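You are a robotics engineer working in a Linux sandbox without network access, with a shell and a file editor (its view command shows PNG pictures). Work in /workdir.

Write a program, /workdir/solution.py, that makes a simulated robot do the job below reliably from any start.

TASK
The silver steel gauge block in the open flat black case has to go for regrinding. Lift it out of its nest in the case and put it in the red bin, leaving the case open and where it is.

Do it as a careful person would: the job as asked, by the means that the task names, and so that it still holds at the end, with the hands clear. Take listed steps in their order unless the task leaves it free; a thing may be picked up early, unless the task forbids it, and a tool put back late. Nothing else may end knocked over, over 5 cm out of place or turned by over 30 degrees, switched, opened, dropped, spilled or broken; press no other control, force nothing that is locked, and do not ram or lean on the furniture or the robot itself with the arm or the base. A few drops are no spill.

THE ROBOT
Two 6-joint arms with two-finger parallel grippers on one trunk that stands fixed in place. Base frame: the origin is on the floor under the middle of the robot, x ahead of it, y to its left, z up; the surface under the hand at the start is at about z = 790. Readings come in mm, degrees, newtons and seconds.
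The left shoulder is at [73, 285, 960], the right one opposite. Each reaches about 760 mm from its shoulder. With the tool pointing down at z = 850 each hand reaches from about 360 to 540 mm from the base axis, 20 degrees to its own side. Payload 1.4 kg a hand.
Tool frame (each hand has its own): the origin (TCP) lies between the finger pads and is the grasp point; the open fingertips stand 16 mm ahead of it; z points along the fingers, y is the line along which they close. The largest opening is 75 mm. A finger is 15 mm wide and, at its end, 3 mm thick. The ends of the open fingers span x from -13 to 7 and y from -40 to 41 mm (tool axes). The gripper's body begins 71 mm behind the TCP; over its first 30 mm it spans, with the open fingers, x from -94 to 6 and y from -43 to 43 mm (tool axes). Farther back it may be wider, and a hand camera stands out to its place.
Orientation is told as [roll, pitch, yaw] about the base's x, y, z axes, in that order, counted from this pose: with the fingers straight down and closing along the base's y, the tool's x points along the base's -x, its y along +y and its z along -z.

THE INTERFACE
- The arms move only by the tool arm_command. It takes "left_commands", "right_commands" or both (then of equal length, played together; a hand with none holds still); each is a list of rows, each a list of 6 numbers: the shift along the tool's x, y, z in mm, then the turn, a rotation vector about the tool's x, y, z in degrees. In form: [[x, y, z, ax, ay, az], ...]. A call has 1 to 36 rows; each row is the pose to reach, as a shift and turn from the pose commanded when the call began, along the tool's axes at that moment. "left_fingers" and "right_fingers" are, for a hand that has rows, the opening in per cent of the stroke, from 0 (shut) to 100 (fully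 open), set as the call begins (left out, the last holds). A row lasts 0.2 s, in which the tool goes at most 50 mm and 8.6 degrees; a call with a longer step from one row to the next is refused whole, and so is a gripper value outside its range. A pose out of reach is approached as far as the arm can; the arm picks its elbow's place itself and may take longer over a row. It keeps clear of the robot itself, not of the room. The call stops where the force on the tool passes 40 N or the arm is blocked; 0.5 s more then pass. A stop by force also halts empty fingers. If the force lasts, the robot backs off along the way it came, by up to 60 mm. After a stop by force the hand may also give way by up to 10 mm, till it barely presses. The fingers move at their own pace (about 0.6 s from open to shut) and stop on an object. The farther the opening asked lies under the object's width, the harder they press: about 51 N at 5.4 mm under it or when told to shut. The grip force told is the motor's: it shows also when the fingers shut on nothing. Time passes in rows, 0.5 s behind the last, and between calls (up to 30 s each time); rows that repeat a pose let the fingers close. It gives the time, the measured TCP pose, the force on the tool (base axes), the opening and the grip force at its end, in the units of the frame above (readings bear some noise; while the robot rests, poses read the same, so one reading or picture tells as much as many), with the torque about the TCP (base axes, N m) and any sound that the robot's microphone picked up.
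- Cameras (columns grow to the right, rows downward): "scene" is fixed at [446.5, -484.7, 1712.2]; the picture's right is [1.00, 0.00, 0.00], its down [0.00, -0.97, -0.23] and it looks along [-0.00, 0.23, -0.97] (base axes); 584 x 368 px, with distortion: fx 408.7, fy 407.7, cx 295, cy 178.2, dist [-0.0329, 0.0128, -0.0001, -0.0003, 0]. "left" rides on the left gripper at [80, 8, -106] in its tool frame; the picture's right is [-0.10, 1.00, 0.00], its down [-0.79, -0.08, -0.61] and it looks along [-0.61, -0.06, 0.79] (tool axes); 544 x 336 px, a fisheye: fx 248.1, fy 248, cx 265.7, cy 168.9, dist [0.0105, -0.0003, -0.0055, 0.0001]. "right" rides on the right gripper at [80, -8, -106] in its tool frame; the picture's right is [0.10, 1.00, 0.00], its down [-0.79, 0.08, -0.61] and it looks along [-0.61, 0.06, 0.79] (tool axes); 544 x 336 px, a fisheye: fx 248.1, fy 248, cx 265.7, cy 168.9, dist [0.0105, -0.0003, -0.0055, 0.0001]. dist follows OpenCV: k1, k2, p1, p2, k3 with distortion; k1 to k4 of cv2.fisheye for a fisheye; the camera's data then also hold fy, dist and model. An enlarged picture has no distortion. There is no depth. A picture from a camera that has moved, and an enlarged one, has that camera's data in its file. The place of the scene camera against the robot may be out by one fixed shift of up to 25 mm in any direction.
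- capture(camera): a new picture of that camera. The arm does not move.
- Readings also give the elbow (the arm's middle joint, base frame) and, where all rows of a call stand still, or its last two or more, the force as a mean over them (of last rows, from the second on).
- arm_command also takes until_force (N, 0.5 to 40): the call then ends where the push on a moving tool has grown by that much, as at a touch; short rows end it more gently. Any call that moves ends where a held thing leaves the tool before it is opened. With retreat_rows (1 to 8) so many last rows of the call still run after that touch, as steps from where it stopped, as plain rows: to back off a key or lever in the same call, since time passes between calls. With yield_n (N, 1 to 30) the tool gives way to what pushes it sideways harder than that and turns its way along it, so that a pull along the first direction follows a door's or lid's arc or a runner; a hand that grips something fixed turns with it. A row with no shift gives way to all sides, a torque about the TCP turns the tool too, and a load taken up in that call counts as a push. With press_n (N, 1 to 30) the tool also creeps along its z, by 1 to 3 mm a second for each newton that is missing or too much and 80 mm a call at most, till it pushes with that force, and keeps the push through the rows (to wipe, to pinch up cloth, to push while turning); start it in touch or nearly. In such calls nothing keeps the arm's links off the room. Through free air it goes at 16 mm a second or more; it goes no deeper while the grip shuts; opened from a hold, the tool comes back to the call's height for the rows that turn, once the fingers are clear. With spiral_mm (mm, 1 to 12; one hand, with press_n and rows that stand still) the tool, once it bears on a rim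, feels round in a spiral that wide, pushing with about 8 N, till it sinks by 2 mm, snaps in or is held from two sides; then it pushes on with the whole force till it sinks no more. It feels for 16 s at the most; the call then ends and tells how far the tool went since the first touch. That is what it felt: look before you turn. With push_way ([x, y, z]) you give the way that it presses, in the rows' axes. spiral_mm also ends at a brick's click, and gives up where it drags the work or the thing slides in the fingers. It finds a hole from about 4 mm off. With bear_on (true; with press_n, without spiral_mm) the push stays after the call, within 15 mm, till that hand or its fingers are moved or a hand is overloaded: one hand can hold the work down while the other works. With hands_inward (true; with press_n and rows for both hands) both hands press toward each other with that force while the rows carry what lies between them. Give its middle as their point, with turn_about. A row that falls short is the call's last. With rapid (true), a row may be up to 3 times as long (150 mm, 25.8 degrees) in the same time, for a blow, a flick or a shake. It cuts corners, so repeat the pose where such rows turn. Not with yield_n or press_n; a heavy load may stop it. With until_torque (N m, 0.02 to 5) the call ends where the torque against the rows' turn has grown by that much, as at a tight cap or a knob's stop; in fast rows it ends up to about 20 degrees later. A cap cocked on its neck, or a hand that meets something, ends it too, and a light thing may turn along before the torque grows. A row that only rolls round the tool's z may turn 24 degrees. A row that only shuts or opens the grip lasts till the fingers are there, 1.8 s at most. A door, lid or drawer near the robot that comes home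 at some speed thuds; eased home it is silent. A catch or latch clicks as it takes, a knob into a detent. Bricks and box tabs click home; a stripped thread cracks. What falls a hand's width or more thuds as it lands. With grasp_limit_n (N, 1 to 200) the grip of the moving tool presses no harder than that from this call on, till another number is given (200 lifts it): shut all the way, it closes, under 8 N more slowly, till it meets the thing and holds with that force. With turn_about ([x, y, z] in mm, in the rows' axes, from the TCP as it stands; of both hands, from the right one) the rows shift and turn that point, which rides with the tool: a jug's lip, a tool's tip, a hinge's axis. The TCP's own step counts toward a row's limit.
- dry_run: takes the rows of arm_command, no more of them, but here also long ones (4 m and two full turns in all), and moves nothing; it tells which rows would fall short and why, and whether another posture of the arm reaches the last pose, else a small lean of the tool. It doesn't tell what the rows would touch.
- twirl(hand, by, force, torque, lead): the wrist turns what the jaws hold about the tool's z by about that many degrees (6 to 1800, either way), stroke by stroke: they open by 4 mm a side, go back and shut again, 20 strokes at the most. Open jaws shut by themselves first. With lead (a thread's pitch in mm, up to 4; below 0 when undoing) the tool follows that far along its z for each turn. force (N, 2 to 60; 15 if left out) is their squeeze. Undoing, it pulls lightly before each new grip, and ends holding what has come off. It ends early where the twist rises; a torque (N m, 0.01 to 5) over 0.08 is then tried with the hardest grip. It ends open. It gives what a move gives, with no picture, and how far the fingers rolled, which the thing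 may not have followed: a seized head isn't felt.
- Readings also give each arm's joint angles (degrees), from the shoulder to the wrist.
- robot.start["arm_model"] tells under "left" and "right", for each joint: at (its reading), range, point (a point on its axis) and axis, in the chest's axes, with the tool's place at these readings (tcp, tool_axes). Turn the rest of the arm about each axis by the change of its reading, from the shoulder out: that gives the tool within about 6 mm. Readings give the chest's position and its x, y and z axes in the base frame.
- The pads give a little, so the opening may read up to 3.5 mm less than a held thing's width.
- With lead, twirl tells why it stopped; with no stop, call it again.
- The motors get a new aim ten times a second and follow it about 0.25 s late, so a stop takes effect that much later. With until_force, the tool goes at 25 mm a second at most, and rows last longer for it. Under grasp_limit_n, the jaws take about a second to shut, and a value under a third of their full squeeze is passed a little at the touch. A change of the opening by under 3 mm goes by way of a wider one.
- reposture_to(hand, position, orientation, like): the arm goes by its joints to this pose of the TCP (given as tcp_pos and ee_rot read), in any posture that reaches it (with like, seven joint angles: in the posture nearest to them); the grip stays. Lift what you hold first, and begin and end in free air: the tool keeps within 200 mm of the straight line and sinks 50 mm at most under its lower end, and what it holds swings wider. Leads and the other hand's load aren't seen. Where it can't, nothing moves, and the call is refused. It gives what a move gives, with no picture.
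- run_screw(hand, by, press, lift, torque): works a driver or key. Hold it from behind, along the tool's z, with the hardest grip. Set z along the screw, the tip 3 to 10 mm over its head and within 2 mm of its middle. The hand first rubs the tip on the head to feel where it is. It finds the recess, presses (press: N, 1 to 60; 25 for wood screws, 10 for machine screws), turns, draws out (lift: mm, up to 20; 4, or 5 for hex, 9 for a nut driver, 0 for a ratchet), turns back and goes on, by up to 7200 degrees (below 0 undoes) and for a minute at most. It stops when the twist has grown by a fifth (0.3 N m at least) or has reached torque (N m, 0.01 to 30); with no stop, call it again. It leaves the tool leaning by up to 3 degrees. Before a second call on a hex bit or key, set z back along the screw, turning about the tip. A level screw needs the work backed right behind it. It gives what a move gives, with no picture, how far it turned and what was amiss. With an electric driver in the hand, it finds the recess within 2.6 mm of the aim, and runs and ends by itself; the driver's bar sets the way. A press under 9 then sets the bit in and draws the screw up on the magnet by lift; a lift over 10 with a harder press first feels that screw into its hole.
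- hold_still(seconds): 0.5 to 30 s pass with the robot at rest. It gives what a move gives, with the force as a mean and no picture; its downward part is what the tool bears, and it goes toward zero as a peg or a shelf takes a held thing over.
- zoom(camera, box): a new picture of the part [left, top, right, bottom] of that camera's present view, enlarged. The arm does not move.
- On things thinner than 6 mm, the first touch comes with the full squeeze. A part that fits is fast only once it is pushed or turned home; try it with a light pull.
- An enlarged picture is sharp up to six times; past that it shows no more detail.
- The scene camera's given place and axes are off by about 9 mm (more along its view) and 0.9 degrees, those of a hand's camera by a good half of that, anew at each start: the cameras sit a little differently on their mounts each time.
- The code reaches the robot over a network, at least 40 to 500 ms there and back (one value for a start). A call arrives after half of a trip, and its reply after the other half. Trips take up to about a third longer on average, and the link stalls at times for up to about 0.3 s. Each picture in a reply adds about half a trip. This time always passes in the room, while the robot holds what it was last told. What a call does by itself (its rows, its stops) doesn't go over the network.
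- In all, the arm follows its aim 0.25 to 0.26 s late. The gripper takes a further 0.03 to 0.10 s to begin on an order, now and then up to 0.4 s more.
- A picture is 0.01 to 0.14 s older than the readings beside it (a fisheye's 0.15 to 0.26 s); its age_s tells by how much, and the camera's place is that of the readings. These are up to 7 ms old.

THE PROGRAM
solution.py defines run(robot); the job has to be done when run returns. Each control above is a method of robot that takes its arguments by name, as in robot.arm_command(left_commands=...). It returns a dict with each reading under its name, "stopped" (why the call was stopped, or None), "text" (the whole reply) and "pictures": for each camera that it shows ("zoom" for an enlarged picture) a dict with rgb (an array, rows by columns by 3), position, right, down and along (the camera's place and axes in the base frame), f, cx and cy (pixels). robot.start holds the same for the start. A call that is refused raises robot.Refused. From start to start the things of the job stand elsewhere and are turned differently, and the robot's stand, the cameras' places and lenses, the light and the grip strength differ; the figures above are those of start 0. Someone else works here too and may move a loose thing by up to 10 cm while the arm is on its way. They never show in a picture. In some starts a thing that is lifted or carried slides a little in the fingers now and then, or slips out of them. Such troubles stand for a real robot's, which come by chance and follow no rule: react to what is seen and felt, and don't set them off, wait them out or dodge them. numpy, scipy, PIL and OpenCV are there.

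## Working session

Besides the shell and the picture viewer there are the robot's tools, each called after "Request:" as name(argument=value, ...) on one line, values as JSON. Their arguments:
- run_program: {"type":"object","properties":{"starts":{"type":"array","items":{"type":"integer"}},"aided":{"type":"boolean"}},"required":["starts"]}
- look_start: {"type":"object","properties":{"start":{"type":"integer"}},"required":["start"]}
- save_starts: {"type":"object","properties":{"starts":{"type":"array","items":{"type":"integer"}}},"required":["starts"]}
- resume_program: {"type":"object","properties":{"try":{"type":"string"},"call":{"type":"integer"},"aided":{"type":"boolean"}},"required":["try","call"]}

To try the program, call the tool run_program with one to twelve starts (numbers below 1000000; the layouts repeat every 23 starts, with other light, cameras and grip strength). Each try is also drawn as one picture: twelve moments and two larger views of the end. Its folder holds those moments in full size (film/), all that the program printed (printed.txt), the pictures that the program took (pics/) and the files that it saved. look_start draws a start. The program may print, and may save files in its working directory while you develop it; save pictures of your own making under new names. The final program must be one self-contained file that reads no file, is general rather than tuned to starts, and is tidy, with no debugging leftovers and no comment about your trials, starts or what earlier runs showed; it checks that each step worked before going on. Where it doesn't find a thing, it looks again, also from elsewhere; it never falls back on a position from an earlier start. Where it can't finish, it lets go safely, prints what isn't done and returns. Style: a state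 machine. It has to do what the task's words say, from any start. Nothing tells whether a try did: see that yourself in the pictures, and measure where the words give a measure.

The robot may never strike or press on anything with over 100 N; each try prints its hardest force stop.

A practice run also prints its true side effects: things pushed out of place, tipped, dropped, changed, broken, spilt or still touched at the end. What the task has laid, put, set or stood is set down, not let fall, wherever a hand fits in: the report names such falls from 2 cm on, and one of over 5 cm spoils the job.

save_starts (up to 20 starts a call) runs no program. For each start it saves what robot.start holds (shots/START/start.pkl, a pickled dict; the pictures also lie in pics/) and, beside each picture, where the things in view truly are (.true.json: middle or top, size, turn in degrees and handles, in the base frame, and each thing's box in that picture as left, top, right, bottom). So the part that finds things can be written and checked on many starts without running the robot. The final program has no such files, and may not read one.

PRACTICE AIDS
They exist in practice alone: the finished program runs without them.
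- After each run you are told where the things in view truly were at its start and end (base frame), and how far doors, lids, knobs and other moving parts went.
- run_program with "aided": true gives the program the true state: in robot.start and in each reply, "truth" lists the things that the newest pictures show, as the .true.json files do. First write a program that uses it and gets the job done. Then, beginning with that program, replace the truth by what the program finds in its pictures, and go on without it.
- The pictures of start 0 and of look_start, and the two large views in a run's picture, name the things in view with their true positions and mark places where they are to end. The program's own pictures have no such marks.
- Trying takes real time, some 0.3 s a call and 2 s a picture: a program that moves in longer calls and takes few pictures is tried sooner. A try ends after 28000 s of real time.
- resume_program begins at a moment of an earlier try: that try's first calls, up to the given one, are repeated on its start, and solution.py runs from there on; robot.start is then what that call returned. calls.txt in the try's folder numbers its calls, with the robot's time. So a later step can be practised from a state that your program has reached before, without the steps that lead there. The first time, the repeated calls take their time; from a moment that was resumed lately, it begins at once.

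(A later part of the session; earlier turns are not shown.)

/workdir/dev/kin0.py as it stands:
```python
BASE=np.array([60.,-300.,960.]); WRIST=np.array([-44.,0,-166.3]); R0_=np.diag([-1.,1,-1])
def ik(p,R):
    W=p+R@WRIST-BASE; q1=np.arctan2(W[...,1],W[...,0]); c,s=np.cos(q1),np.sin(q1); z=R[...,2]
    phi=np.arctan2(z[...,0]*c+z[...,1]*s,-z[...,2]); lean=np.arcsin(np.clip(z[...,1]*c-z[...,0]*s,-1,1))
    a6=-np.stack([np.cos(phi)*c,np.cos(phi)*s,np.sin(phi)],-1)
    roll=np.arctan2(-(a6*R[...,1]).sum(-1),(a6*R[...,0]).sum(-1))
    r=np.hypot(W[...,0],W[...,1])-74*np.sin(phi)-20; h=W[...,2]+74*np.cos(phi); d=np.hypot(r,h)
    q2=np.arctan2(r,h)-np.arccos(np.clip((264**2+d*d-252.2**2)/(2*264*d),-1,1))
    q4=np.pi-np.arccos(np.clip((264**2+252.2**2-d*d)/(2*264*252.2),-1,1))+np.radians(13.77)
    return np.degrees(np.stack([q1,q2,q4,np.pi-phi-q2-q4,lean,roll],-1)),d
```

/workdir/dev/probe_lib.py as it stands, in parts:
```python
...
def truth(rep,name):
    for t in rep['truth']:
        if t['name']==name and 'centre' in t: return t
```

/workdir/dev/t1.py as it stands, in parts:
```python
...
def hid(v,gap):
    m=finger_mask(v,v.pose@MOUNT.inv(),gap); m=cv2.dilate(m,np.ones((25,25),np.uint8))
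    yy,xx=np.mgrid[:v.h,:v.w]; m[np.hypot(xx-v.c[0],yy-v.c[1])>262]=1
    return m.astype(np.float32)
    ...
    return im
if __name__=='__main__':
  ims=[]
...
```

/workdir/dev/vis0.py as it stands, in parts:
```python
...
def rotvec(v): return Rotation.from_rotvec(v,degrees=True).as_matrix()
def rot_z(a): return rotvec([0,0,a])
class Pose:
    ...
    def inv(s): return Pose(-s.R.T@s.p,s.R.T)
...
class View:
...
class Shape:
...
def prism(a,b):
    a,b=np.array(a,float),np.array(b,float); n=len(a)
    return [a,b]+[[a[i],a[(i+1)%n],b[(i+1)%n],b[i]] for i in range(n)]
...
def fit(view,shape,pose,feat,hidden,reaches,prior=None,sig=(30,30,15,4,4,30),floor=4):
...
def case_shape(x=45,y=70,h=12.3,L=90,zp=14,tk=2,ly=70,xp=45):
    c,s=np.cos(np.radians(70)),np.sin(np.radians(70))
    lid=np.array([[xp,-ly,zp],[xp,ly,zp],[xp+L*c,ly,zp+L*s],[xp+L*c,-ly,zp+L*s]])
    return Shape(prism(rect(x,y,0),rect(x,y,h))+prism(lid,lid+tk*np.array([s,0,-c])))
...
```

View /workdir/dev/a.png

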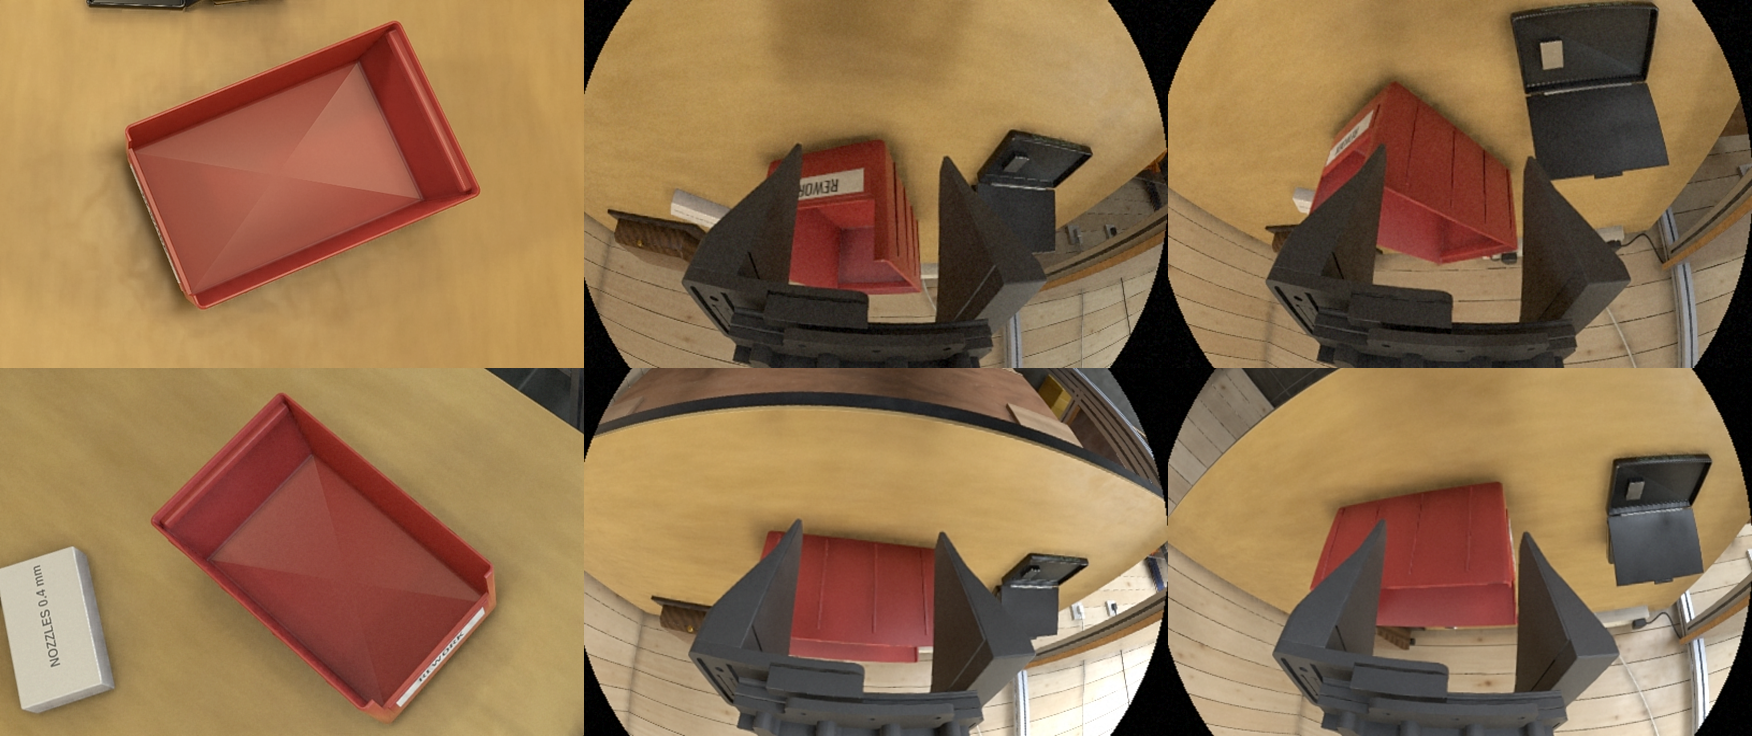

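```bash
cd /workdir; cat >> dev/vis0.py <<'E'
def bin_shape(bx=75,by=117.5,tx=75,ty=117.5,h=125,hf=67,t=5,hb=125,ty2=117.5,by2=117.5):
    side=np.array([[bx,-by2,0],[bx,by,0],[tx,ty,h],[tx,-ty2,h]]); o=side*[-1,1,1]
    F=prism(side,side-[t,0,0])+prism(o,o+[t,0,0]); f=side[0]+(side[3]-side[0])*hf/h; b=side[1]+(side[2]-side[1])*hb/h
    F+=[[side[0],side[1],o[1],o[0]],[side[1],b,b*[-1,1,1],o[1]],[side[0],f,f*[-1,1,1],o[0]]]
    return Shape(F)
def red_map(v):
    R,G,B=np.moveaxis(cv2.GaussianBlur(v.rgb,(0,0),.7),2,0); F=R-2*G+B
    m=(F>.25*R+5).astype(np.uint8); cs,_=cv2.findContours(m,cv2.RETR_EXTERNAL,cv2.CHAIN_APPROX_SIMPLE)
    full=np.zeros_like(m); cv2.drawContours(full,cs,-1,1,-1)
    return np.clip(np.where(cv2.erode(full,np.ones((3,3)))>0,1,F/(R+10)*2.5),-.3,1)*100
E
cat > dev/t2.py <<'E'
import sys,pickle,glob; sys.path.insert(0,'dev')
from t1 import *
D=[];C=[]
for f in sorted(glob.glob('runs/00[56]*/log.pkl')):
    L=dict(pickle.load(open(f,'rb'))); b=truth(L['start'],'rework bin'); c=truth(L['start'],'gauge case')
    for tag in ['binz','case_hi','bin_hi','bin_back','v1','v2','v3','low80_full','low45_full','low25_full']:
        if tag not in L: continue
        v=View(list(L[tag]['pictures'].values())[0]); gap=36 if 'low' in tag else 75
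        H=hid(v,gap) if tag!='binz' else np.zeros((v.h,v.w),np.float32)
        R,G,B=np.moveaxis(v.rgb,2,0); F=(R-2*G+B)
        if 'low' not in tag:
            P=Pose(b['centre'][:2]+[790],rot_z(b['yaw'])); Q,q,info=fit(v,bin_shape(),P,red_map(v),H,[40,30,25,20,14,10,7,5,4,3,3]); 
            if q>.7: D.append((v,Q,F,H,P))
            else: print('bin miss',f,tag,round(q,2))
        if tag!='binz':
            P=Pose(c['centre'][:2]+[790],rot_z(c['yaw']+90)); Q,q,info=fit(v,case_shape(),P,-R,H,[30,25,20,14,10,7,5,4,3,3])
            if q>.9: C.append((v,Q,-R,H,P))
print(len(D),len(C))
def tune(D,mk,par,steps):
    def cost(par):
        sh=mk(**par); t=0
        for v,Q,F,H,P in D:
            _,q,info=fit(v,sh,Q,F,H,[4,3],prior=P)
            if info: t+=np.mean(np.where(info[3],np.minimum(info[4]**2,2.),2.))
        return t/len(D)
    best=cost(par); print(best)
    for it in range(3):
        for k,st in steps.items():
            for sg in (1,-1):
                while True:
                    p=dict(par); p[k]+=sg*st/(1+it); c=cost(p)
                    if c<best-2e-4: best,par=c,p
                    else: break
        print(round(best,3),{k:round(x,1) for k,x in par.items()},flush=True)
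tune(D,bin_shape,dict(bx=75,by=117.5,by2=117.5,ty=117.5,ty2=117.5,h=125,hf=67,t=5,hb=125),dict(hf=2,t=2,bx=1,by=1,by2=1,ty=1,ty2=1,h=1,hb=2))
tune(C,case_shape,dict(x=45,h=12.3,L=90,zp=14,tk=2,ly=70,xp=45),dict(x=.6,h=.6,L=1,zp=1,tk=1,ly=.5,xp=1))
E
time python3 dev/t2.py
```

```text
bin miss runs/005_start13/log.pkl binz 0.65
bin miss runs/005_start18/log.pkl binz 0.61
bin miss runs/005_start21/log.pkl binz 0.55
29 23
0.3099138890852807
0.197 {'bx': 72.0, 'by': 113.5, 'by2': 114.5, 'ty': 115.5, 'ty2': 117.5, 'h': 125, 'hf': 69.0, 't': 13.0, 'hb': 127.0}
0.178 {'bx': 70.5, 'by': 113.0, 'by2': 114.5, 'ty': 115.0, 'ty2': 117.5, 'h': 125.5, 'hf': 71.0, 't': 13.0, 'hb': 126.0}
0.167 {'bx': 70.8, 'by': 113.0, 'by2': 114.5, 'ty': 115.0, 'ty2': 117.8, 'h': 125.5, 'hf': 72.3, 't': 11.7, 'hb': 126.0}
0.17369895157325171
0.112 {'x': 44.4, 'h': 12.3, 'L': 90, 'zp': 14, 'tk': 0.0, 'ly': 70.5, 'xp': 45}
0.107 {'x': 44.4, 'h': 12.6, 'L': 90.5, 'zp': 14, 'tk': 0.0, 'ly': 70.5, 'xp': 45}
0.105 {'x': 44.4, 'h': 12.6, 'L': 90.5, 'zp': 14.3, 'tk': 0.0, 'ly': 70.7, 'xp': 45}/workdir/dev/vis0.py:39: RuntimeWarning: invalid value encountered in divide
  seen.add(key); P.append(a+np.outer(np.linspace(.12,.88,n),b-a)); D.append(np.tile((b-a)/L,(n,1)))

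real	0m9.331s
user	0m9.338s
sys	0m0.184s
```

```bash
cd /workdir
cat > dev/plan0.py <<'E'
import sys,json,time; sys.path.insert(0,'dev')
from vis0 import *
exec(open('dev/kin0.py').read()); np.set_printoptions(suppress=True,precision=1,linewidth=200)
def line(a,b,step=13):
    return np.linspace(a,b,int(np.linalg.norm(np.subtract(b,a)[:3])/step)+2)
def hand_points(gap):
    out=[]
    edge=[(8,-53,28),(8,-38,24),(8,-20,13),(7,16,3),(-4,16,3),(-36,-20,13),(-62,-36,22),(-94,-43,28),(-94,-53,28),(8,-53,28)]
    for s in(-1,1):
        E=[(x,s*(gap/2+t),z,0) for x,z,t in edge]; out+=[line(a,b)[:-1] for a,b in zip(E,E[1:])]
    for z in(-50,-78):
        E=[(8,-43,z,0),(8,43,z,0),(-94,43,z,0),(-94,-43,z,0),(8,-43,z,0)]; out+=[line(a,b,17)[:-1] for a,b in zip(E,E[1:])]
    out+=[line((-44,0,-85,30),(-44,0,-135,30),18),line((-10,-3,-117,6),(76,-8,-115,6)),[(86,-8,-114,16),(-80,0,-92,17),(-44,0,-166,38),(-44,0,-200,40)]]
    return np.vstack(out)
def orient(p,a):
    az=np.degrees(np.arctan2(p[...,1]-BASE[1],p[...,0]-BASE[0]))
    M=Rotation.from_euler('ZYXZ'[:3],np.stack([az,-a[...,0],a[...,1]],-1).reshape(-1,3),degrees=True).as_matrix()@R0_
    return (M@Rotation.from_euler('z',a[...,2].reshape(-1),degrees=True).as_matrix()).reshape(p.shape[:-1]+(3,3))
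def strain(p,R):
    q,d=ik(p,R)
    return np.maximum.reduce([d-508,(abs(q[...,3])-84)*3,(abs(q[...,5])-112)*3,(abs(q[...,4])-70)*3,(q[...,2]-160)*3,np.zeros_like(d)])
def quad(a,b): return np.hypot(np.maximum(a,0),np.maximum(b,0))+np.minimum(np.maximum(a,b),0)
def room(P):
    x,y,z=P[...,0],P[...,1],P[...,2]
    return np.minimum.reduce([quad(69-abs(x),z-126),quad(105-y,z-126),quad(111+y,z-72),quad(np.maximum(62-abs(x),0)+np.maximum(106+y,0),z-126)+0])
def block_pts(t=35):
    R=rotvec([0,-t,0])@R0_; c=np.array([0,0,12.])+R.T@[0,0,0]
    tip=R@[7,0,16]; c=R.T@(tip+[2,0,3.])
    return c+np.array([[x,y,z] for x in(-15,15) for y in(-10,10) for z in(-4.5,4.5)])@R
def plan(binp,rng,curve=True):
    HP=hand_points(32); BP=block_pts(); pts=np.vstack([HP[:,:3],BP]).astype(np.float32); rad=np.r_[HP[:,3],np.zeros(8)]; low=np.vstack([BP,[[x,y,16] for x in(7,-4) for y in(-13,13)]])
    s=np.linspace(0,1,8)[:,None]
    def path(X):
        p=binp(np.c_[X[:,:2],np.zeros(len(X))]); a=X[:,2:5]; R=orient(p,a)
        p[:,2]=794+np.maximum(X[:,5],0)-(R[:,2]@low.T).min(1)
        top=np.c_[X[:,6:8],958-p[:,2]]; P=p[:,None]+s*top[:,None]; A=a[:,None]+s*np.c_[X[:,8:10],0*X[:,0]][:,None]
        P[...,:2]+=(4*s*(1-s))*X[:,None,10:12]*curve
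        return P,orient(P,A)
    def ev(X):
        P,R=path(X); inv=binp.inv(); Q=pts@np.swapaxes(inv.R@R,-1,-2).astype(np.float32)+inv(P)[...,None,:].astype(np.float32)
        cl=(room(Q)-rad).min(-1); fall=P[:,0,2]+R[:,0,2]@BP.mean(0)-798.5; st=strain(P,R).max(1)
        cost=5*st+6*np.maximum(0,8-cl.min(1))+np.maximum(0,20-cl.min(1))+.3*np.maximum(0,20-cl).mean(1)+.6*np.maximum(X[:,5],0)+.3*fall+2*np.maximum(0,fall-16)+.02*abs(X[:,6:]).sum(1)+.02*abs(X[:,4])+.05*abs(X[:,3])+.1*np.maximum(-X[:,5],0)
        return cost,cl.min(1),fall,st
    res=[]
    for roll in(-90,-45,0,45,90):
        mu=np.array([0,0,20,0,roll,0,-20,0,5,0,0,0.]); C=np.diag(np.array([25,40,12,10,20,8,30,25,8,6,8,8.])**2)
        for it in range(22):
            X=rng.multivariate_normal(mu,C,160); X[0]=mu; c=ev(X)[0]; E=X[np.argsort(c)[:24]]; C=.6*C+.4*(E-mu).T@(E-mu)/len(E); mu=E.mean(0)
        res.append([x[0] for x in ev(mu[None])]+[mu])
    return sorted(res,key=lambda r:r[0])
if __name__=='__main__':
  for i in range(23):
    b=[t for t in json.load(open(f'shots/{i}/pics/000_scene.true.json'))['things'] if t['name']=='rework bin' and 'centre' in t][0]
    t=time.time(); r=plan(Pose(b['centre'][:2]+[790],rot_z(b['yaw'])),np.random.default_rng(0))
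    print(i,b['centre'][:2],b['yaw'],'cost %.0f clr %.1f fall %.1f st %.1f'%tuple(r[0][:4]),r[0][4].round(0),'%.1fs'%(time.time()-t))
E
python3 dev/plan0.py
```

```text
0 [483.0, -463.0] 24.0 cost 5 clr 17.8 fall 0.6 st 0.0 [  1. -64.  28. -19.  34.  -2.   2.  -0.  -1.   5.   1.  -2.] 0.9s
1 [634.0, -375.0] -2.0 cost 6 clr 21.3 fall 9.5 st 0.0 [ 20. -23.  19.   8. -95.  -1.  -5.   0.  11.  -1.   5.  -0.] 0.9s
2 [516.0, -450.0] -159.0 cost 3 clr 22.2 fall 4.6 st 0.0 [ -2. -15.  12. -12.  49.  -1.   0.  -1.   3.  -0.   1.  -2.] 0.9s
3 [560.0, -332.0] 27.0 cost 6 clr 17.7 fall 0.8 st 0.0 [  3. -64.  24. -25.  48.  -2.  -3.  -5.   5.   7.   5.  -0.] 0.9s
4 [442.0, -361.0] 92.0 cost 3 clr 22.0 fall 9.4 st 0.0 [  2.  22. -10.  -1. -10.  -1.   1.  -1.  11.   0.  -0.   1.] 0.9s
5 [666.0, -315.0] 15.0 cost 8 clr 16.6 fall 4.6 st 0.0 [ 21. -62.  39. -26.  49.  -2.  -5.  -9.  10.   2.   4.   3.] 0.9s
6 [629.0, -398.0] 176.0 cost 5 clr 21.4 fall 7.9 st 0.0 [-22. -36.  21. -12.  84.  -1.  -6.   1.  10.  -3.   3.   1.] 1.0s
7 [511.0, -457.0] -22.0 cost 4 clr 22.9 fall 5.1 st 0.0 [  1.  -9.   3.  15. -86.  -1.   0.  -1.   6.  -0.   1.  -1.] 0.9s
8 [490.0, -344.0] -50.0 cost 3 clr 21.9 fall 4.7 st 0.0 [  2. -13.  14.  10. -43.  -1.  -1.   0.   4.  -1.   1.  -0.] 0.9s
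9 [558.0, -457.0] 171.0 cost 4 clr 22.6 fall 5.2 st 0.0 [ -2. -17.   5. -15.  81.  -1.  -1.   1.  11.   0.   2.  -1.] 0.9s
10 [456.0, -418.0] 146.0 cost 5 clr 23.4 fall 6.2 st 0.0 [  1. -13.  -3.  -9. 108.  -0.  -0.   0.   2.  -0.   1.  -0.] 0.9s
11 [507.0, -313.0] 132.0 cost 4 clr 22.0 fall 9.4 st 0.0 [  1.  16.  -7.  -5. -44.  -1.  -2.   0.  17.   2.   2.  -1.] 0.9s
12 [567.0, -323.0] 136.0 cost 5 clr 17.7 fall 0.8 st 0.0 [ -3. -64.  27.  21. -39.  -2.  -9.   2.   4.  -1.   8.   2.] 0.9s
13 [462.0, -440.0] 133.0 cost 5 clr 22.1 fall 9.1 st 0.0 [ -1.  14.  -4.  -8. -63.  -1.  -2.   0.   8.   3.   1.   0.] 0.8s
14 [509.0, -370.0] 10.0 cost 5 clr 22.2 fall 6.4 st 0.0 [  -1.  -26.   -3.    8. -110.   -1.    1.    1.    8.   -0.   -0.   -2.] 0.9s
15 [544.0, -383.0] -153.0 cost 3 clr 22.4 fall 4.8 st 0.0 [ -1. -14.  12. -12.  51.  -1.  -1.  -0.   2.  -1.   0.   1.] 0.9s
16 [511.0, -361.0] -104.0 cost 2 clr 22.4 fall 4.3 st 0.0 [  1. -31.  18.  -1.   5.  -1.  -0.   0.  -0.  -0.  -1.  -0.] 0.9s
17 [485.0, -335.0] 67.0 cost 4 clr 22.0 fall 9.4 st 0.0 [-2. 18. -9.  2. 18. -1. -2. -2. 15.  0. -1.  2.] 0.8s
18 [556.0, -403.0] -61.0 cost 3 clr 21.9 fall 4.7 st 0.0 [  2. -36.  16.   9. -39.  -0.  -0.  -1.   1.   0.  -0.   0.] 0.8s
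19 [511.0, -300.0] -41.0 cost 3 clr 22.8 fall 4.5 st 0.0 [ -1. -12.  12.  12. -47.  -0.  -0.  -1.  -0.  -1.   1.   0.] 0.9s
20 [677.0, -298.0] -66.0 cost 3 clr 21.6 fall 5.5 st 0.0 [ 10. -64.  21.  -0. -26.  -2.  -0.  -1.  13.   0.   3.  -1.] 0.9s
21 [578.0, -387.0] -121.0 cost 2 clr 22.4 fall 4.7 st 0.0 [ -1. -34.  17.  -4.  20.  -0.  -1.   0.   3.   0.   1.   0.] 0.9s
22 [526.0, -410.0] -103.0 cost 1 clr 22.1 fall 4.3 st 0.0 [  0. -35.  18.  -0.  -0.  -0.   0.  -1.   0.   0.   1.  -1.] 0.9s
```

```bash
cd /workdir
cat > dev/p1_geom.py <<'E'
"""Take the steel gauge block out of its open case and set it down in the red bin.

The scene camera gives rough places. The right hand's camera then fits outline models of the
fingers, the case, the block and the bin, so that every close move is made relative to what
the hand itself sees. Lengths are in mm, angles in degrees.
"""
from collections import namedtuple

import cv2
import numpy as np
from scipy.ndimage import map_coordinates, maximum_filter
from scipy.spatial.transform import Rotation

TABLE_Z = 790.0
FLOOR = 4.0                                  # floor of the case and of the bin over the table
BLOCK = np.array([30.0, 20.0, 9.0])
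TRAY = np.array([44.5, 70.0, 12.6])          # half depth, half length, height; hinge at +x
TRAY_WALL = 4.0
LID_PIVOT = np.array([45.0, 0.0, 14.3])
LID_LENGTH, LID_SLOPE = 90.5, 70.0
BIN_FOOT = np.array([71.0, 114.0])           # half sizes; the low front is at -y
BIN_RIM = np.array([74.5, 116.5])
BIN_INSIDE = np.array([68.0, 110.0])
BIN_HEIGHT, BIN_FRONT, BIN_POST, BIN_LEDGE = 125.0, 70.0, 11.0, 6.0
WORK_AREA = np.array([[330.0, -680.0], [860.0, 130.0]])
TRAVEL_Z = TABLE_Z + BIN_HEIGHT + 50         # TCP height that clears everything on the table


# ---------------------------------------------------------------- geometry

def rotation(vector):
    return Rotation.from_rotvec(vector, degrees=True).as_matrix()


def rotation_vector(matrix):
    return Rotation.from_matrix(matrix).as_rotvec(degrees=True)


class Pose:
    """A rigid frame. Calling it maps points from that frame into its parent."""

    def __init__(self, p=(0, 0, 0), R=None):
        self.p = np.array(p, float)
        self.R = np.eye(3) if R is None else np.array(R, float)

    def __call__(self, points):
        return np.asarray(points, float) @ self.R.T + self.p

    def __matmul__(self, other):
        return Pose(self(other.p), self.R @ other.R)

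    def local(self, points):
        return (np.asarray(points, float) - self.p) @ self.R

    def inverse(self):
        return Pose(-self.R.T @ self.p, self.R.T)

    def nudged(self, step):
        """Shifted by step[:3] and turned about its own origin by step[3:], in parent axes."""
        return Pose(self.p + step[:3], rotation(step[3:]) @ self.R)

    def step_to(self, other):
        return np.r_[other.p - self.p, rotation_vector(other.R @ self.R.T)]

    def slid(self, x, y, yaw=0.0, z=0.0):
        """Shifted along its own axes and turned about its own z."""
        return self @ Pose([x, y, z], rotation([0, 0, yaw]))


TABLE = Pose([0, 0, TABLE_Z])


def in_work_area(points):
    xy = np.asarray(points)[..., :2]
    return ((xy > WORK_AREA[0]) & (xy < WORK_AREA[1])).all(-1)


def rectangle(x, y, z):
    return np.array([[-x, -y, z], [x, -y, z], [x, y, z], [-x, y, z]], float)


def prism(a, b):
    """The faces of the solid between two matching polygons."""
    return [a, b] + [np.array([a[i - 1], a[i], b[i], b[i - 1]]) for i in range(len(a))]


class Shape:
    """An outline model: flat faces, with sample points along their edges."""

    def __init__(self, faces, spacing):
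        loops, edges = [], {}
        for face in faces:
            sides = list(zip(face, np.roll(face, -1, 0)))
            loops.append(np.vstack([np.linspace(a, b, 2 + int(np.linalg.norm(b - a) / 25), endpoint=False)
                                    for a, b in sides]))
            edges.update({frozenset((tuple(a), tuple(b))): (a, b) for a, b in sides})
        points, directions = [], []
        for a, b in edges.values():
            length = np.linalg.norm(b - a)
            shares = np.linspace(0.1, 0.9, max(2, int(length / spacing)))
            points.append(a + np.outer(shares, b - a))
            directions.append(np.tile((b - a) / length, (len(shares), 1)))
        self.points, self.directions = np.vstack(points), np.vstack(directions)
        self.corners = np.unique(np.vstack(faces), axis=0)
        self.loops, self.cuts = np.vstack(loops), np.cumsum([len(loop) for loop in loops])[:-1]

    def mask(self, view, pose, shrink=1):
        """The silhouette in a view, optionally in a picture shrunk by a whole factor."""
        mask = np.zeros((view.height // shrink, view.width // shrink), np.uint8)
        uv = np.clip((view.project(pose(self.loops)) + 0.5) / shrink - 0.5, -2e4, 2e4)
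        for loop in np.split(np.round(uv * 8).astype(np.int32), self.cuts):
            cv2.fillPoly(mask, [loop], 1, shift=3)
        return mask


def bin_faces():
    foot, rim = rectangle(*BIN_FOOT, 0), rectangle(*BIN_RIM, BIN_HEIGHT)
    lip = foot[:2] + (rim[:2] - foot[:2]) * BIN_FRONT / BIN_HEIGHT
    faces = [foot, np.vstack([foot[:2], lip[::-1]]), np.vstack([foot[2:], rim[:1:-1]])]
    for i, j, inward in ((0, 3, BIN_POST), (1, 2, -BIN_POST)):
        wall = np.array([foot[i], foot[j], rim[j], rim[i]])
        faces += prism(wall, wall + [inward, 0, 0])
    return faces


LID = Pose(LID_PIVOT, rotation([0, -LID_SLOPE, 0])).slid(LID_LENGTH / 2, 0)   # z faces the tray
CASE_SHAPE = Shape(prism(rectangle(*TRAY[:2], 0), rectangle(*TRAY))
                   + [LID(rectangle(LID_LENGTH / 2, TRAY[1] + 0.6, 0))], 5)
BIN_SHAPE = Shape(bin_faces(), 6)
BLOCK_SHAPE = Shape([rectangle(*BLOCK[:2] / 2, 0)], 1.5)                      # its top face

# A finger from tip to root: z, the x of its straight and of its slanted edge, its thickness.
FINGER = np.array([[16, 7, -3.5, 2.6], [-15, 7.5, -30, 9], [-36, 8, -62, 22], [-43, 8, -94, 28],
                   [-53, 8, -94, 28]], float)
BODY = np.array([rectangle(51, 43, z) + [-43, 0, 0] for z in (-50, -78)])


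def finger_sections(gap, side):
    """The cross sections of one finger in tool axes, from tip to root."""
    inner = side * gap / 2
    return np.array([[[near, inner, z], [far, inner, z], [far, inner + side * thick, z],
                      [near, inner + side * thick, z]] for z, near, far, thick in FINGER])

E
cat > dev/p2_vision.py <<'E'

# ---------------------------------------------------------------- vision

Fit = namedtuple("Fit", "pose share count")   # share and count of outline points that lie on edges


def sample(image, uv):
    return map_coordinates(image, [uv[..., 1], uv[..., 0]], order=1, mode="nearest")


def grow(mask, pixels):
    return cv2.dilate(mask, cv2.getStructuringElement(cv2.MORPH_ELLIPSE, (2 * pixels + 1,) * 2))


class View:
    """A picture with its camera model and a mask of the pixels that show nothing of the room."""

    def __init__(self, picture):
        rgb = cv2.GaussianBlur(np.asarray(picture["rgb"], np.float32), (0, 0), 0.8)
        self.red, self.green, self.blue = cv2.split(rgb)
        self.height, self.width = self.red.shape
        u, _, v = np.linalg.svd(np.column_stack([picture["right"], picture["down"], picture["along"]]))
        self.pose = Pose(picture["position"], u @ v)
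        self.focal = np.array([picture["f"], picture.get("fy", picture["f"])])
        self.centre = np.array([picture["cx"], picture["cy"]])
        self.fisheye = picture.get("model") == "fisheye"
        self.dist = picture.get("dist", np.zeros(4))
        self.hidden = np.zeros(self.red.shape, np.float32)
        if self.fisheye:
            rows, columns = np.indices(self.red.shape)
            self.hidden[np.hypot(columns - self.centre[0], rows - self.centre[1]) > 1.05 * self.focal[0]] = 1

    def project(self, points):
        q = self.pose.local(points)
        xy, z, k = q[..., :2], q[..., 2:], self.dist
        r = np.maximum(np.linalg.norm(xy, axis=-1, keepdims=True), 1e-9)
        if self.fisheye:
            angle = np.arctan2(r, z)
            s = np.minimum(angle, 1.4) ** 2
            scale = angle / r * (1 + s * (k[0] + s * (k[1] + s * (k[2] + s * k[3]))))
        else:
            z = np.maximum(z, 1.0)
            s = np.minimum((r / z) ** 2, 1.5)
            scale = (1 + s * (k[0] + s * k[1])) / z
        return self.centre + self.focal * xy * scale

    def shows(self, uv, margin=3):
        inside = ((uv > margin) & (uv < np.array([self.width, self.height]) - 1 - margin)).all(-1)
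        return inside & (sample(self.hidden, uv) < 0.5)

    def hide(self, solids, margin):
        """Blank out convex solids, each given by its corners."""
        mask = np.zeros(self.red.shape, np.uint8)
        for corners in solids:
            uv = np.clip(self.project(corners), -2e4, 2e4)
            cv2.fillConvexPoly(mask, cv2.convexHull(np.round(uv).astype(np.int32)), 1)
        self.hidden = np.maximum(self.hidden, grow(mask, margin))

    def from_above(self, image, plane, half, step):
        """The image laid onto a plane, a square round its origin: values, validity, local x and y."""
        x, y = np.meshgrid(*[np.arange(-half, half + step / 2, step)] * 2)
        uv = self.project(plane(np.dstack([x, y, 0 * x])))
        return sample(image, uv), self.shows(uv, 1), x, y

    def warmth(self):
        """Red minus blue, scaled so that the wooden table reads 1 and anything grey near 0."""
        warm = self.red - self.blue
        wood = (warm > 0.35 * self.red) & (self.green - self.blue > 0.45 * warm) & (self.red > 70)
        return warm / (np.median(warm[wood]) if wood.sum() > 100 else 100.0)

    def redness(self):
        return (self.red - 2 * self.green + self.blue) / (self.red + 10)


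def fit_outline(view, shape, pose, image, reaches, spread, contrast, prior=None):
    """Move a shape till its silhouette lies on edges where the image falls towards the outside.

    reaches: the search width in pixels of each round; spread: how far (x, y, z, three angles)
    the pose may plausibly differ from the prior; contrast: the least slope that counts as an edge.
    """
    prior, firmness = prior or pose, np.asarray(spread, float) ** -2
    inliers = np.zeros(1, bool)
    for reach in reaches:
        uv = view.project(pose(shape.points))
        tangent = view.project(pose(shape.points + 0.5 * shape.directions)) - uv
        normal = tangent[:, ::-1] * [1, -1] / np.maximum(np.linalg.norm(tangent, axis=1, keepdims=True), 1e-9)
        mask = shape.mask(view, pose).astype(np.float32)
        side = sample(mask, uv - 1.8 * normal) - sample(mask, uv + 1.8 * normal)
        use = (abs(side) > 0.7) & view.shows(uv)
        if use.sum() < 8:
            return Fit(pose, 0.0, 0)
        points, uv, normal = shape.points[use], uv[use], (normal * np.sign(side)[:, None])[use]

        offsets = np.arange(-reach - 1, reach + 1.1, 0.5)
        probes = uv[:, None] + offsets[:, None] * normal[:, None]
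        profile = sample(image, probes)
        offsets = offsets[2:-2]
        slope = (profile[:, :-4] - profile[:, 4:]) / 2 * view.shows(probes[:, 2:-2], 1)
        peak = np.clip(np.argmax(slope * np.exp(-0.5 * (offsets / reach) ** 2), 1), 1, len(offsets) - 2)
        before, best, after = (slope[np.arange(len(peak)), peak + i] for i in (-1, 0, 1))
        between = 0.5 * (before - after) / np.minimum(before - 2 * best + after, -1e-9)
        miss, found = offsets[peak] + 0.5 * np.clip(between, -1, 1), best > contrast

        jacobian = np.column_stack([((view.project(pose.nudged(0.1 * e)(points)) - uv) * normal).sum(1) / 0.1
                                    for e in np.eye(6)])
        pull, step = pose.step_to(prior), np.zeros(6)
        for scale in np.geomspace(reach, max(0.7, reach / 5), 6):
            weight = 0.3 * found / (scale * (1 + ((miss - jacobian @ step) / scale) ** 2)) ** 2
            step = np.linalg.solve(jacobian.T @ (jacobian * weight[:, None]) + np.diag(firmness),
                                   jacobian.T @ (weight * miss) + firmness * pull)
        pose, inliers = pose.nudged(step), found & (abs(miss - jacobian @ step) < 1.8)
    return Fit(pose, inliers.mean(), int(inliers.sum()))


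def slide_over(view, shape, votes, starts):
    """From each start, slide a shape over the table till it covers the most votes; best first."""
    shrink = 3 if view.fisheye else 2
    small = cv2.resize(votes[:view.height // shrink * shrink, :view.width // shrink * shrink], None,
                       fx=1 / shrink, fy=1 / shrink, interpolation=cv2.INTER_AREA)
    moves = np.vstack([np.diag([1, 1, 0.6]), -np.diag([1, 1, 0.6])])

    def covered(pose):
        return float((small * shape.mask(view, pose, shrink)).sum())

    results = []
    for pose in starts:
        best = covered(pose)
        for step in (24, 10, 4):
            for _ in range(12):
                score, trial = max(((covered(p), p) for p in (pose.slid(*m) for m in step * moves)),
                                   key=lambda item: item[0])
                if score <= best:
                    break
                best, pose = score, trial
        results.append((best, pose))
    return [pose for _, pose in sorted(results, key=lambda item: -item[0])]


def best_outline(view, shape, poses, image, votes):
    """Refine rough poses on the edges and return the fit that covers the most votes, if it is sound."""
    reaches = (16, 12, 8, 6, 4, 3, 3) if view.fisheye else (5, 3, 3)
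    spread = (25, 25, 10, 3, 3, 15) if view.fisheye else (25, 25, 15, 0.7, 0.7, 15)
    fits = [fit_outline(view, shape, pose, image, reaches, spread, 0.04) for pose in poses]
    covered = [votes[shape.mask(view, fit.pose) > 0] for fit in fits]
    fit, inside = max(zip(fits, covered), key=lambda item: item[1].sum())
    sound = fit.count >= 25 and fit.share > (0.6 if view.fisheye else 0.3)
    return fit if sound and (inside > 0.5).sum() > 6 * (inside < -0.5).sum() else None


def bin_images(view):
    """An image that is high on the bin, label included, and each pixel's vote for being bin."""
    redness = view.redness()
    outlines, _ = cv2.findContours((redness > 0.25).astype(np.uint8), cv2.RETR_EXTERNAL, cv2.CHAIN_APPROX_SIMPLE)
    filled = cv2.drawContours(np.zeros(redness.shape, np.uint8), outlines, -1, 1, -1)
    image = np.clip(2.5 * redness, -0.3, 1)
    image[cv2.erode(filled, np.ones((5, 5), np.uint8)) > 0] = 1
    against = np.where(view.fisheye | (view.warmth() > 0.5), -1.0, -0.1)
    return image, (np.where(filled > 0, 1.0, against) * (1 - view.hidden)).astype(np.float32)


def find_bin(view, table, guess=None):
    """Search the whole view for the red bin."""
    image, votes = bin_images(view)
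    middle = table.slid(*table.local([*WORK_AREA.mean(0), TABLE_Z])[:2])
    red, valid, x, y = view.from_above(view.redness(), middle.slid(0, 0, z=BIN_HEIGHT / 2), 480, 6)
    blob = (red > 0.4) & valid & in_work_area(middle(np.dstack([x, y, 0 * x])))
    if blob.sum() < 60:
        return None
    best = np.argmax(cv2.GaussianBlur(blob.astype(np.float32), (0, 0), 10))
    starts = [middle.slid(x.flat[best], y.flat[best], yaw) for yaw in range(0, 360, 45)]
    poses = slide_over(view, BIN_SHAPE, votes, starts + ([guess] if guess else []))[:2]
    return best_outline(view, BIN_SHAPE, poses + [poses[0].slid(0, 0, 180)], image, votes)


def follow_bin(view, bin_pose):
    """Refit the bin close to where it was last seen; None if it is not there."""
    image, votes = bin_images(view)
    fit = fit_outline(view, BIN_SHAPE, bin_pose, image, (24, 16, 12, 8, 6, 4, 3, 3), (7, 7, 5, 1.5, 1.5, 2), 0.04)
    mask = BIN_SHAPE.mask(view, fit.pose)
    wrong = (votes[mask > 0] < -0.5).sum() + (votes[grow(mask, 30) > mask] > 0.5).sum()
    return fit if fit.share > 0.6 and wrong < 0.08 * (votes[mask > 0] > 0.5).sum() else None


def case_images(view):
    """An image that is high on the black case, and each pixel's vote for being case."""
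    warmth = view.warmth()
    votes = np.clip(5 * (0.45 - warmth), -1, 1) * (1 - view.hidden)
    return -view.red / 128, votes.astype(np.float32)


def find_case(view, around):
    """Search for the open case round a frame on the table that lies in or near its tray."""
    image, votes = case_images(view)
    starts = [around.slid(0, 0, yaw).slid(0, y) for yaw in range(0, 360, 45) for y in (-35, 35)]
    return best_outline(view, CASE_SHAPE, slide_over(view, CASE_SHAPE, votes, starts)[:3], image, votes)


def follow_case(view, case):
    """Refit the case close to where it was last seen; None if it is not there."""
    image, votes = case_images(view)
    return best_outline(view, CASE_SHAPE, slide_over(view, CASE_SHAPE, votes, [case]), image, votes)


def steel_image(view):
    """The steel's top outshines black plastic, wood and red plastic alike in the blue channel."""
    return np.log(view.blue + 15)


def spot_blocks(view, floor, half, least=0.12):
    """Block-sized bright rectangles on a floor, round its origin: (contrast, top pose), best first."""
    step, plane = (1.0 if half < 130 else 2.0), floor.slid(0, 0, z=BLOCK[2])
    image, valid, x, y = view.from_above(steel_image(view), plane, half, step)
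    u, v = np.meshgrid(*[np.arange(-26, 26.1, step)] * 2)
    long, wide = BLOCK[:2] / 2

    def mean(region):
        return cv2.filter2D(image, -1, region.astype(np.float32) / region.sum())

    yaws, scores = np.arange(0, 180, 12), []
    for yaw in np.radians(yaws):
        a, b = u * np.cos(yaw) + v * np.sin(yaw), v * np.cos(yaw) - u * np.sin(yaw)
        core = (abs(a) < long - 1.5) & (abs(b) < wide - 1.5)
        inner = [mean(core & (i * a >= 0) & (j * b >= 0)) for i in (-1, 1) for j in (-1, 1)]
        outer = [mean((abs(i * p - size - 4.5) < 2.6) & (abs(q) < span))
                 for i in (-1, 1) for p, size, q, span in ((a, long, b, wide), (b, wide, a, long))]
        scores.append((np.min(inner, 0) + np.mean(inner, 0) - np.max(outer, 0) - np.mean(outer, 0)) / 2
                      * (np.min(inner, 0) > np.max(outer, 0)))
    score = np.max(scores, 0) * cv2.erode(valid.astype(np.uint8), np.ones((int(24 / step),) * 2, np.uint8))
    peaks = np.flatnonzero((score > least) & (score == maximum_filter(score, int(30 / step))))
    turn = yaws[np.argmax(scores, 0)]
    spots = [(score.flat[i], plane.slid(x.flat[i], y.flat[i], turn.flat[i])) for i in peaks]
    return sorted(spots, key=lambda spot: -spot[0])


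def fit_block(view, block, height_spread, tilt_spread):
    """Fit the block's top face; None if its edges are not there."""
    pixels_per_mm = view.focal[0] / np.linalg.norm(block.p - view.pose.p)
    reaches = np.maximum(np.array([4, 3, 2, 1.2, 0.8, 0.5]) * pixels_per_mm, 2.5).round()
    fit = fit_outline(view, BLOCK_SHAPE, block, steel_image(view), reaches,
                      (10, 10, height_spread, tilt_spread, tilt_spread, 15), 0.02)
    return fit if fit.share > 0.6 and fit.count > 25 else None


def in_tray(case, point):
    return bool((abs(case.local(point)[:2]) < TRAY[:2] - TRAY_WALL).all())


def in_bin(bin_pose, point):
    return bool((abs(bin_pose.local(point)[:2]) < BIN_INSIDE).all())


def find_block_in_case(view):
    """Search the whole work area for a block that lies in an open black case: (block, case)."""
    spots = spot_blocks(view, TABLE.slid(*WORK_AREA.mean(0), z=FLOOR), 420)
    warmth = view.warmth()
    for _, block in [spot for spot in spots if in_work_area(spot[1].p)][:4]:
        round_it, valid, _, _ = view.from_above(warmth, block, 22, 2)
        if np.mean(round_it[valid] > 0.5) < 0.15:
            case = find_case(view, block.slid(0, 0, z=-BLOCK[2] - FLOOR))
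            if case and in_tray(case.pose, block.p):
                return block, case.pose
    return None


def fit_fingers(view, tool, gap):
    """Fit the fingertips' outline against the table or the bin; None if it is not clear."""
    fingers = [finger_sections(gap, side) for side in (-1, 1)]
    shape = Shape([face for sections in fingers for face in prism(*sections[:2])], 1.5)
    ends = shape.points[:, 2] > FINGER[1, 0] + 1
    shape.points, shape.directions = shape.points[ends], shape.directions[ends]
    image, spread = -view.warmth() - view.red / 256, (5, 5, 5, 0.5, 0.5, 0.5)
    starts = [tool.slid(x, y) for x in (-7, 0, 7) for y in (-6, 0, 6)]
    fit = max((fit_outline(view, shape, start, image, (10, 8, 6, 4, 3, 3), spread, 0.08, tool) for start in starts),
              key=lambda fit: fit.count)
    return fit if fit.share > 0.8 else None


def hand_solids(gap, holding):
    """Convex pieces, in tool axes, that cover what the hand camera sees of the hand."""
    solids = [BODY.reshape(-1, 3)]
    for side in (-1, 1):
        sections = finger_sections(gap, side)
        solids += [np.vstack(pair) for pair in zip(sections, sections[1:])]
    if holding:
        solids.append(np.vstack([rectangle(20, gap / 2, z) + [2, 0, 0] for z in (-4, 30)]))
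    return solids

E
cat > dev/t3.py <<'E'
import sys,pickle,json,time
exec(open('dev/p1_geom.py').read()+open('dev/p2_vision.py').read()); np.set_printoptions(suppress=True,precision=1,linewidth=200)
yaw=lambda P:np.degrees(np.arctan2(P.R[1,0],P.R[0,0])); wrap=lambda a:(a+180)%360-180
for i in eval(sys.argv[1]):
    s=pickle.load(open(f'shots/{i}/start.pkl','rb')); T={t['name']:t for t in json.load(open(f'shots/{i}/pics/000_scene.true.json'))['things'] if 'centre' in t}
    v=View(s['pictures']['scene']); t=time.time(); b=find_bin(v,TABLE); t1=time.time(); c=find_block_in_case(v); t2=time.time()
    sp=[(round(float(a),2)) for a,p in spot_blocks(v,TABLE.slid(*WORK_AREA.mean(0),z=FLOOR),420) if in_work_area(p.p)][:3] if len(sys.argv)>2 else ''
    print(i,'bin',(b.pose.p-(T['rework bin']['centre'][:2]+[790])).round(0) if b else None,'%.0f q%.2f'%(wrap(yaw(b.pose)-T['rework bin']['yaw']),b.share) if b else '','| blk',((c[0].p-T['gauge block']['centre'])[:2].round(0),'caseyaw %.0f'%yaw(c[1])) if c else None,sp,'%.1f %.1f'%(t1-t,t2-t1))
E
python3 dev/t3.py 'range(40)' x
```

```text
0 bin [-14. -32.  22.] -0 q0.88 | blk (array([-13., -27.]), 'caseyaw -0') [0.72, 0.37, 0.35] 0.1 0.6
1 bin [-19. -11.  20.] -1 q1.00 | blk (array([-11., -11.]), 'caseyaw 96') [1.29, 0.31, 0.26] 0.1 0.6
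2 bin [-21.  32.   4.] 0 q1.00 | blk (array([-21.,  31.]), 'caseyaw 93') [1.12, 0.35, 0.28] 0.1 0.6
3 bin [20.  2. 13.] 0 q1.00 | blk (array([29., -1.]), 'caseyaw -1') [0.64, 0.31, 0.24] 0.1 0.6
4 bin [15.  1. -7.] 0 q0.65 | blk (array([9., 1.]), 'caseyaw 0') [0.76, 0.3, 0.26] 0.1 0.6
5 bin [ 1. 19. -2.] -1 q1.00 | blk (array([ 5., 19.]), 'caseyaw 89') [1.33, 0.33, 0.29] 0.1 0.6
6 bin [-13.  31.  -7.] -1 q0.96 | blk (array([-5., 33.]), 'caseyaw 94') [1.2, 0.29, 0.27] 0.1 0.6
7 bin [-11.  19.  -3.] 1 q0.85 | blk (array([-13.,  19.]), 'caseyaw 0') [0.92, 0.32, 0.25] 0.1 0.6
8 bin [ 8. 23. 10.] -1 q0.93 | blk (array([13., 25.]), 'caseyaw -1') [1.29, 0.33, 0.31] 0.1 0.6
9 bin [ 30. -18.   9.] -0 q0.98 | blk (array([ 31., -15.]), 'caseyaw 91') [1.06, 0.26, 0.25] 0.1 0.6
10 bin [-9.  8.  7.] 1 q0.83 | blk (array([-13.,   5.]), 'caseyaw 1') [1.43, 0.29, 0.28] 0.1 0.6
11 bin [-23.  17.  21.] -1 q0.92 | blk (array([-15.,  11.]), 'caseyaw -2') [1.14, 0.29, 0.27] 0.1 0.6
12 bin [ 20. -25.  17.] 0 q0.98 | blk (array([ 23., -19.]), 'caseyaw 10') [0.61, 0.36, 0.31] 0.1 0.6
13 bin [11.  9. 12.] 0 q0.95 | blk None [1.15, 0.36, 0.36] 0.1 0.6
14 bin [ -4.  13. -10.] -1 q0.60 | blk (array([-5., 13.]), 'caseyaw -1') [1.19, 0.39, 0.24] 0.1 0.6
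15 bin [  9. -11.  30.] 0 q1.00 | blk (array([  9., -13.]), 'caseyaw 96') [1.12, 0.32, 0.25] 0.1 0.6
16 bin [19. -5. 20.] -2 q0.90 | blk (array([ 25., -13.]), 'caseyaw -1') [1.06, 0.35, 0.26] 0.1 0.6
17 bin [-0.  6. 10.] -0 q0.98 | blk (array([-1., 11.]), 'caseyaw -0') [0.7, 0.34, 0.33] 0.1 0.7
18 bin [-14.  -9.  -4.] 0 q0.99 | blk None [1.05, 0.38, 0.33] 0.1 0.8
19 bin [ 8. 11. 15.] -0 q0.95 | blk (array([ 7., 11.]), 'caseyaw 6') [1.3, 0.34, 0.34] 0.1 0.7
20 bin [-2. 14. -8.] -1 q0.94 | blk None [0.93, 0.36, 0.35] 0.1 0.6
21 bin [-6. -7. 16.] 1 q0.93 | blk (array([-3., -7.]), 'caseyaw 0') [1.26, 0.44, 0.43] 0.1 0.7
22 bin [-33.   2.  24.] -1 q1.00 | blk (array([-33.,   3.]), 'caseyaw 99') [0.99, 0.38, 0.31] 0.1 0.6
23 bin [ -8. -31.   5.] -0 q0.43 | blk (array([ -7., -31.]), 'caseyaw -0') [0.92, 0.27, 0.24] 0.1 0.6
24 bin [-10.  -4.  10.] 1 q0.99 | blk (array([-11.,  -5.]), 'caseyaw -2') [1.07, 0.29, 0.27] 0.1 0.6
25 bin [25.  7. 22.] 0 q1.00 | blk None [0.54, 0.53, 0.37] 0.1 0.6
26 bin [ -1. -14.  17.] 0 q0.98 | blk (array([ 5., -5.]), 'caseyaw -0') [0.77, 0.35, 0.34] 0.1 0.7
27 bin [-22. -40.  10.] -1 q0.89 | blk (array([-15., -43.]), 'caseyaw -0') [1.21, 0.32, 0.26] 0.1 0.7
28 bin [-19.  -7.  16.] -1 q1.00 | blk (array([-13.,  -7.]), 'caseyaw 90') [1.21, 0.3, 0.25] 0.1 0.7
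29 bin [14. -0.  3.] -0 q1.00 | blk (array([13.,  1.]), 'caseyaw 93') [1.27, 0.28, 0.26] 0.1 0.7
30 bin [ 0. 24. 16.] 1 q0.99 | blk (array([-1., 29.]), 'caseyaw 0') [0.77, 0.34, 0.3] 0.1 0.7
31 bin [  0. -13. -10.] 0 q0.47 | blk (array([ -5., -13.]), 'caseyaw -1') [1.21, 0.23, 0.22] 0.1 0.7
32 bin [-12.  18.  -3.] 1 q0.89 | blk (array([-17.,  25.]), 'caseyaw 96') [1.19, 0.41, 0.29] 0.1 0.7
33 bin [-14. -26.  -1.] 179 q0.45 | blk None [1.09, 0.33, 0.32] 0.1 0.7
34 bin [-13.   6.   8.] -1 q0.99 | blk (array([-9.,  7.]), 'caseyaw 97') [1.14, 0.32, 0.27] 0.1 0.7
35 bin [ 14. -23.  18.] 0 q1.00 | blk (array([ 11., -25.]), 'caseyaw 97') [1.22, 0.28, 0.25] 0.1 0.7
36 bin [ 16. -36.  17.] 179 q0.62 | blk None [0.41, 0.36, 0.3] 0.1 0.6
37 bin [ 1. -2. 12.] -0 q1.00 | blk (array([ 3., -1.]), 'caseyaw -0') [1.24, 0.35, 0.35] 0.1 0.7
38 bin [ -6. -15.   4.] 0 q0.90 | blk (array([ -7., -13.]), 'caseyaw 4') [1.34, 0.28, 0.27] 0.1 0.8
39 bin [24.  3. 12.] -1 q0.49 | blk (array([27.,  9.]), 'caseyaw 5') [1.16, 0.27, 0.24] 0.1 0.8
```

```bash
cd /workdir; python3 - <<'E'
import cv2,numpy as np,json
ims=[]
for i in (25,36,33,12,3,0,39,31):
    im=cv2.imread(f'shots/{i}/pics/000_scene.png'); b=[t for t in json.load(open(f'shots/{i}/pics/000_scene.true.json'))['things'] if t['name']=='gauge block'][0]['box']
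    x,y=(b[0]+b[2])//2,(b[1]+b[3])//2; im=cv2.copyMakeBorder(im,80,80,80,80,0)[y:y+160,x:x+160]; im=cv2.resize(im,None,fx=2.2,fy=2.2,interpolation=cv2.INTER_CUBIC); cv2.putText(im,str(i),(5,25),0,0.9,(0,255,255),2); ims.append(im)
cv2.imwrite('dev/a.png',np.vstack([np.hstack(ims[:4]),np.hstack(ims[4:])]))
E
```

```text
(no output)
```

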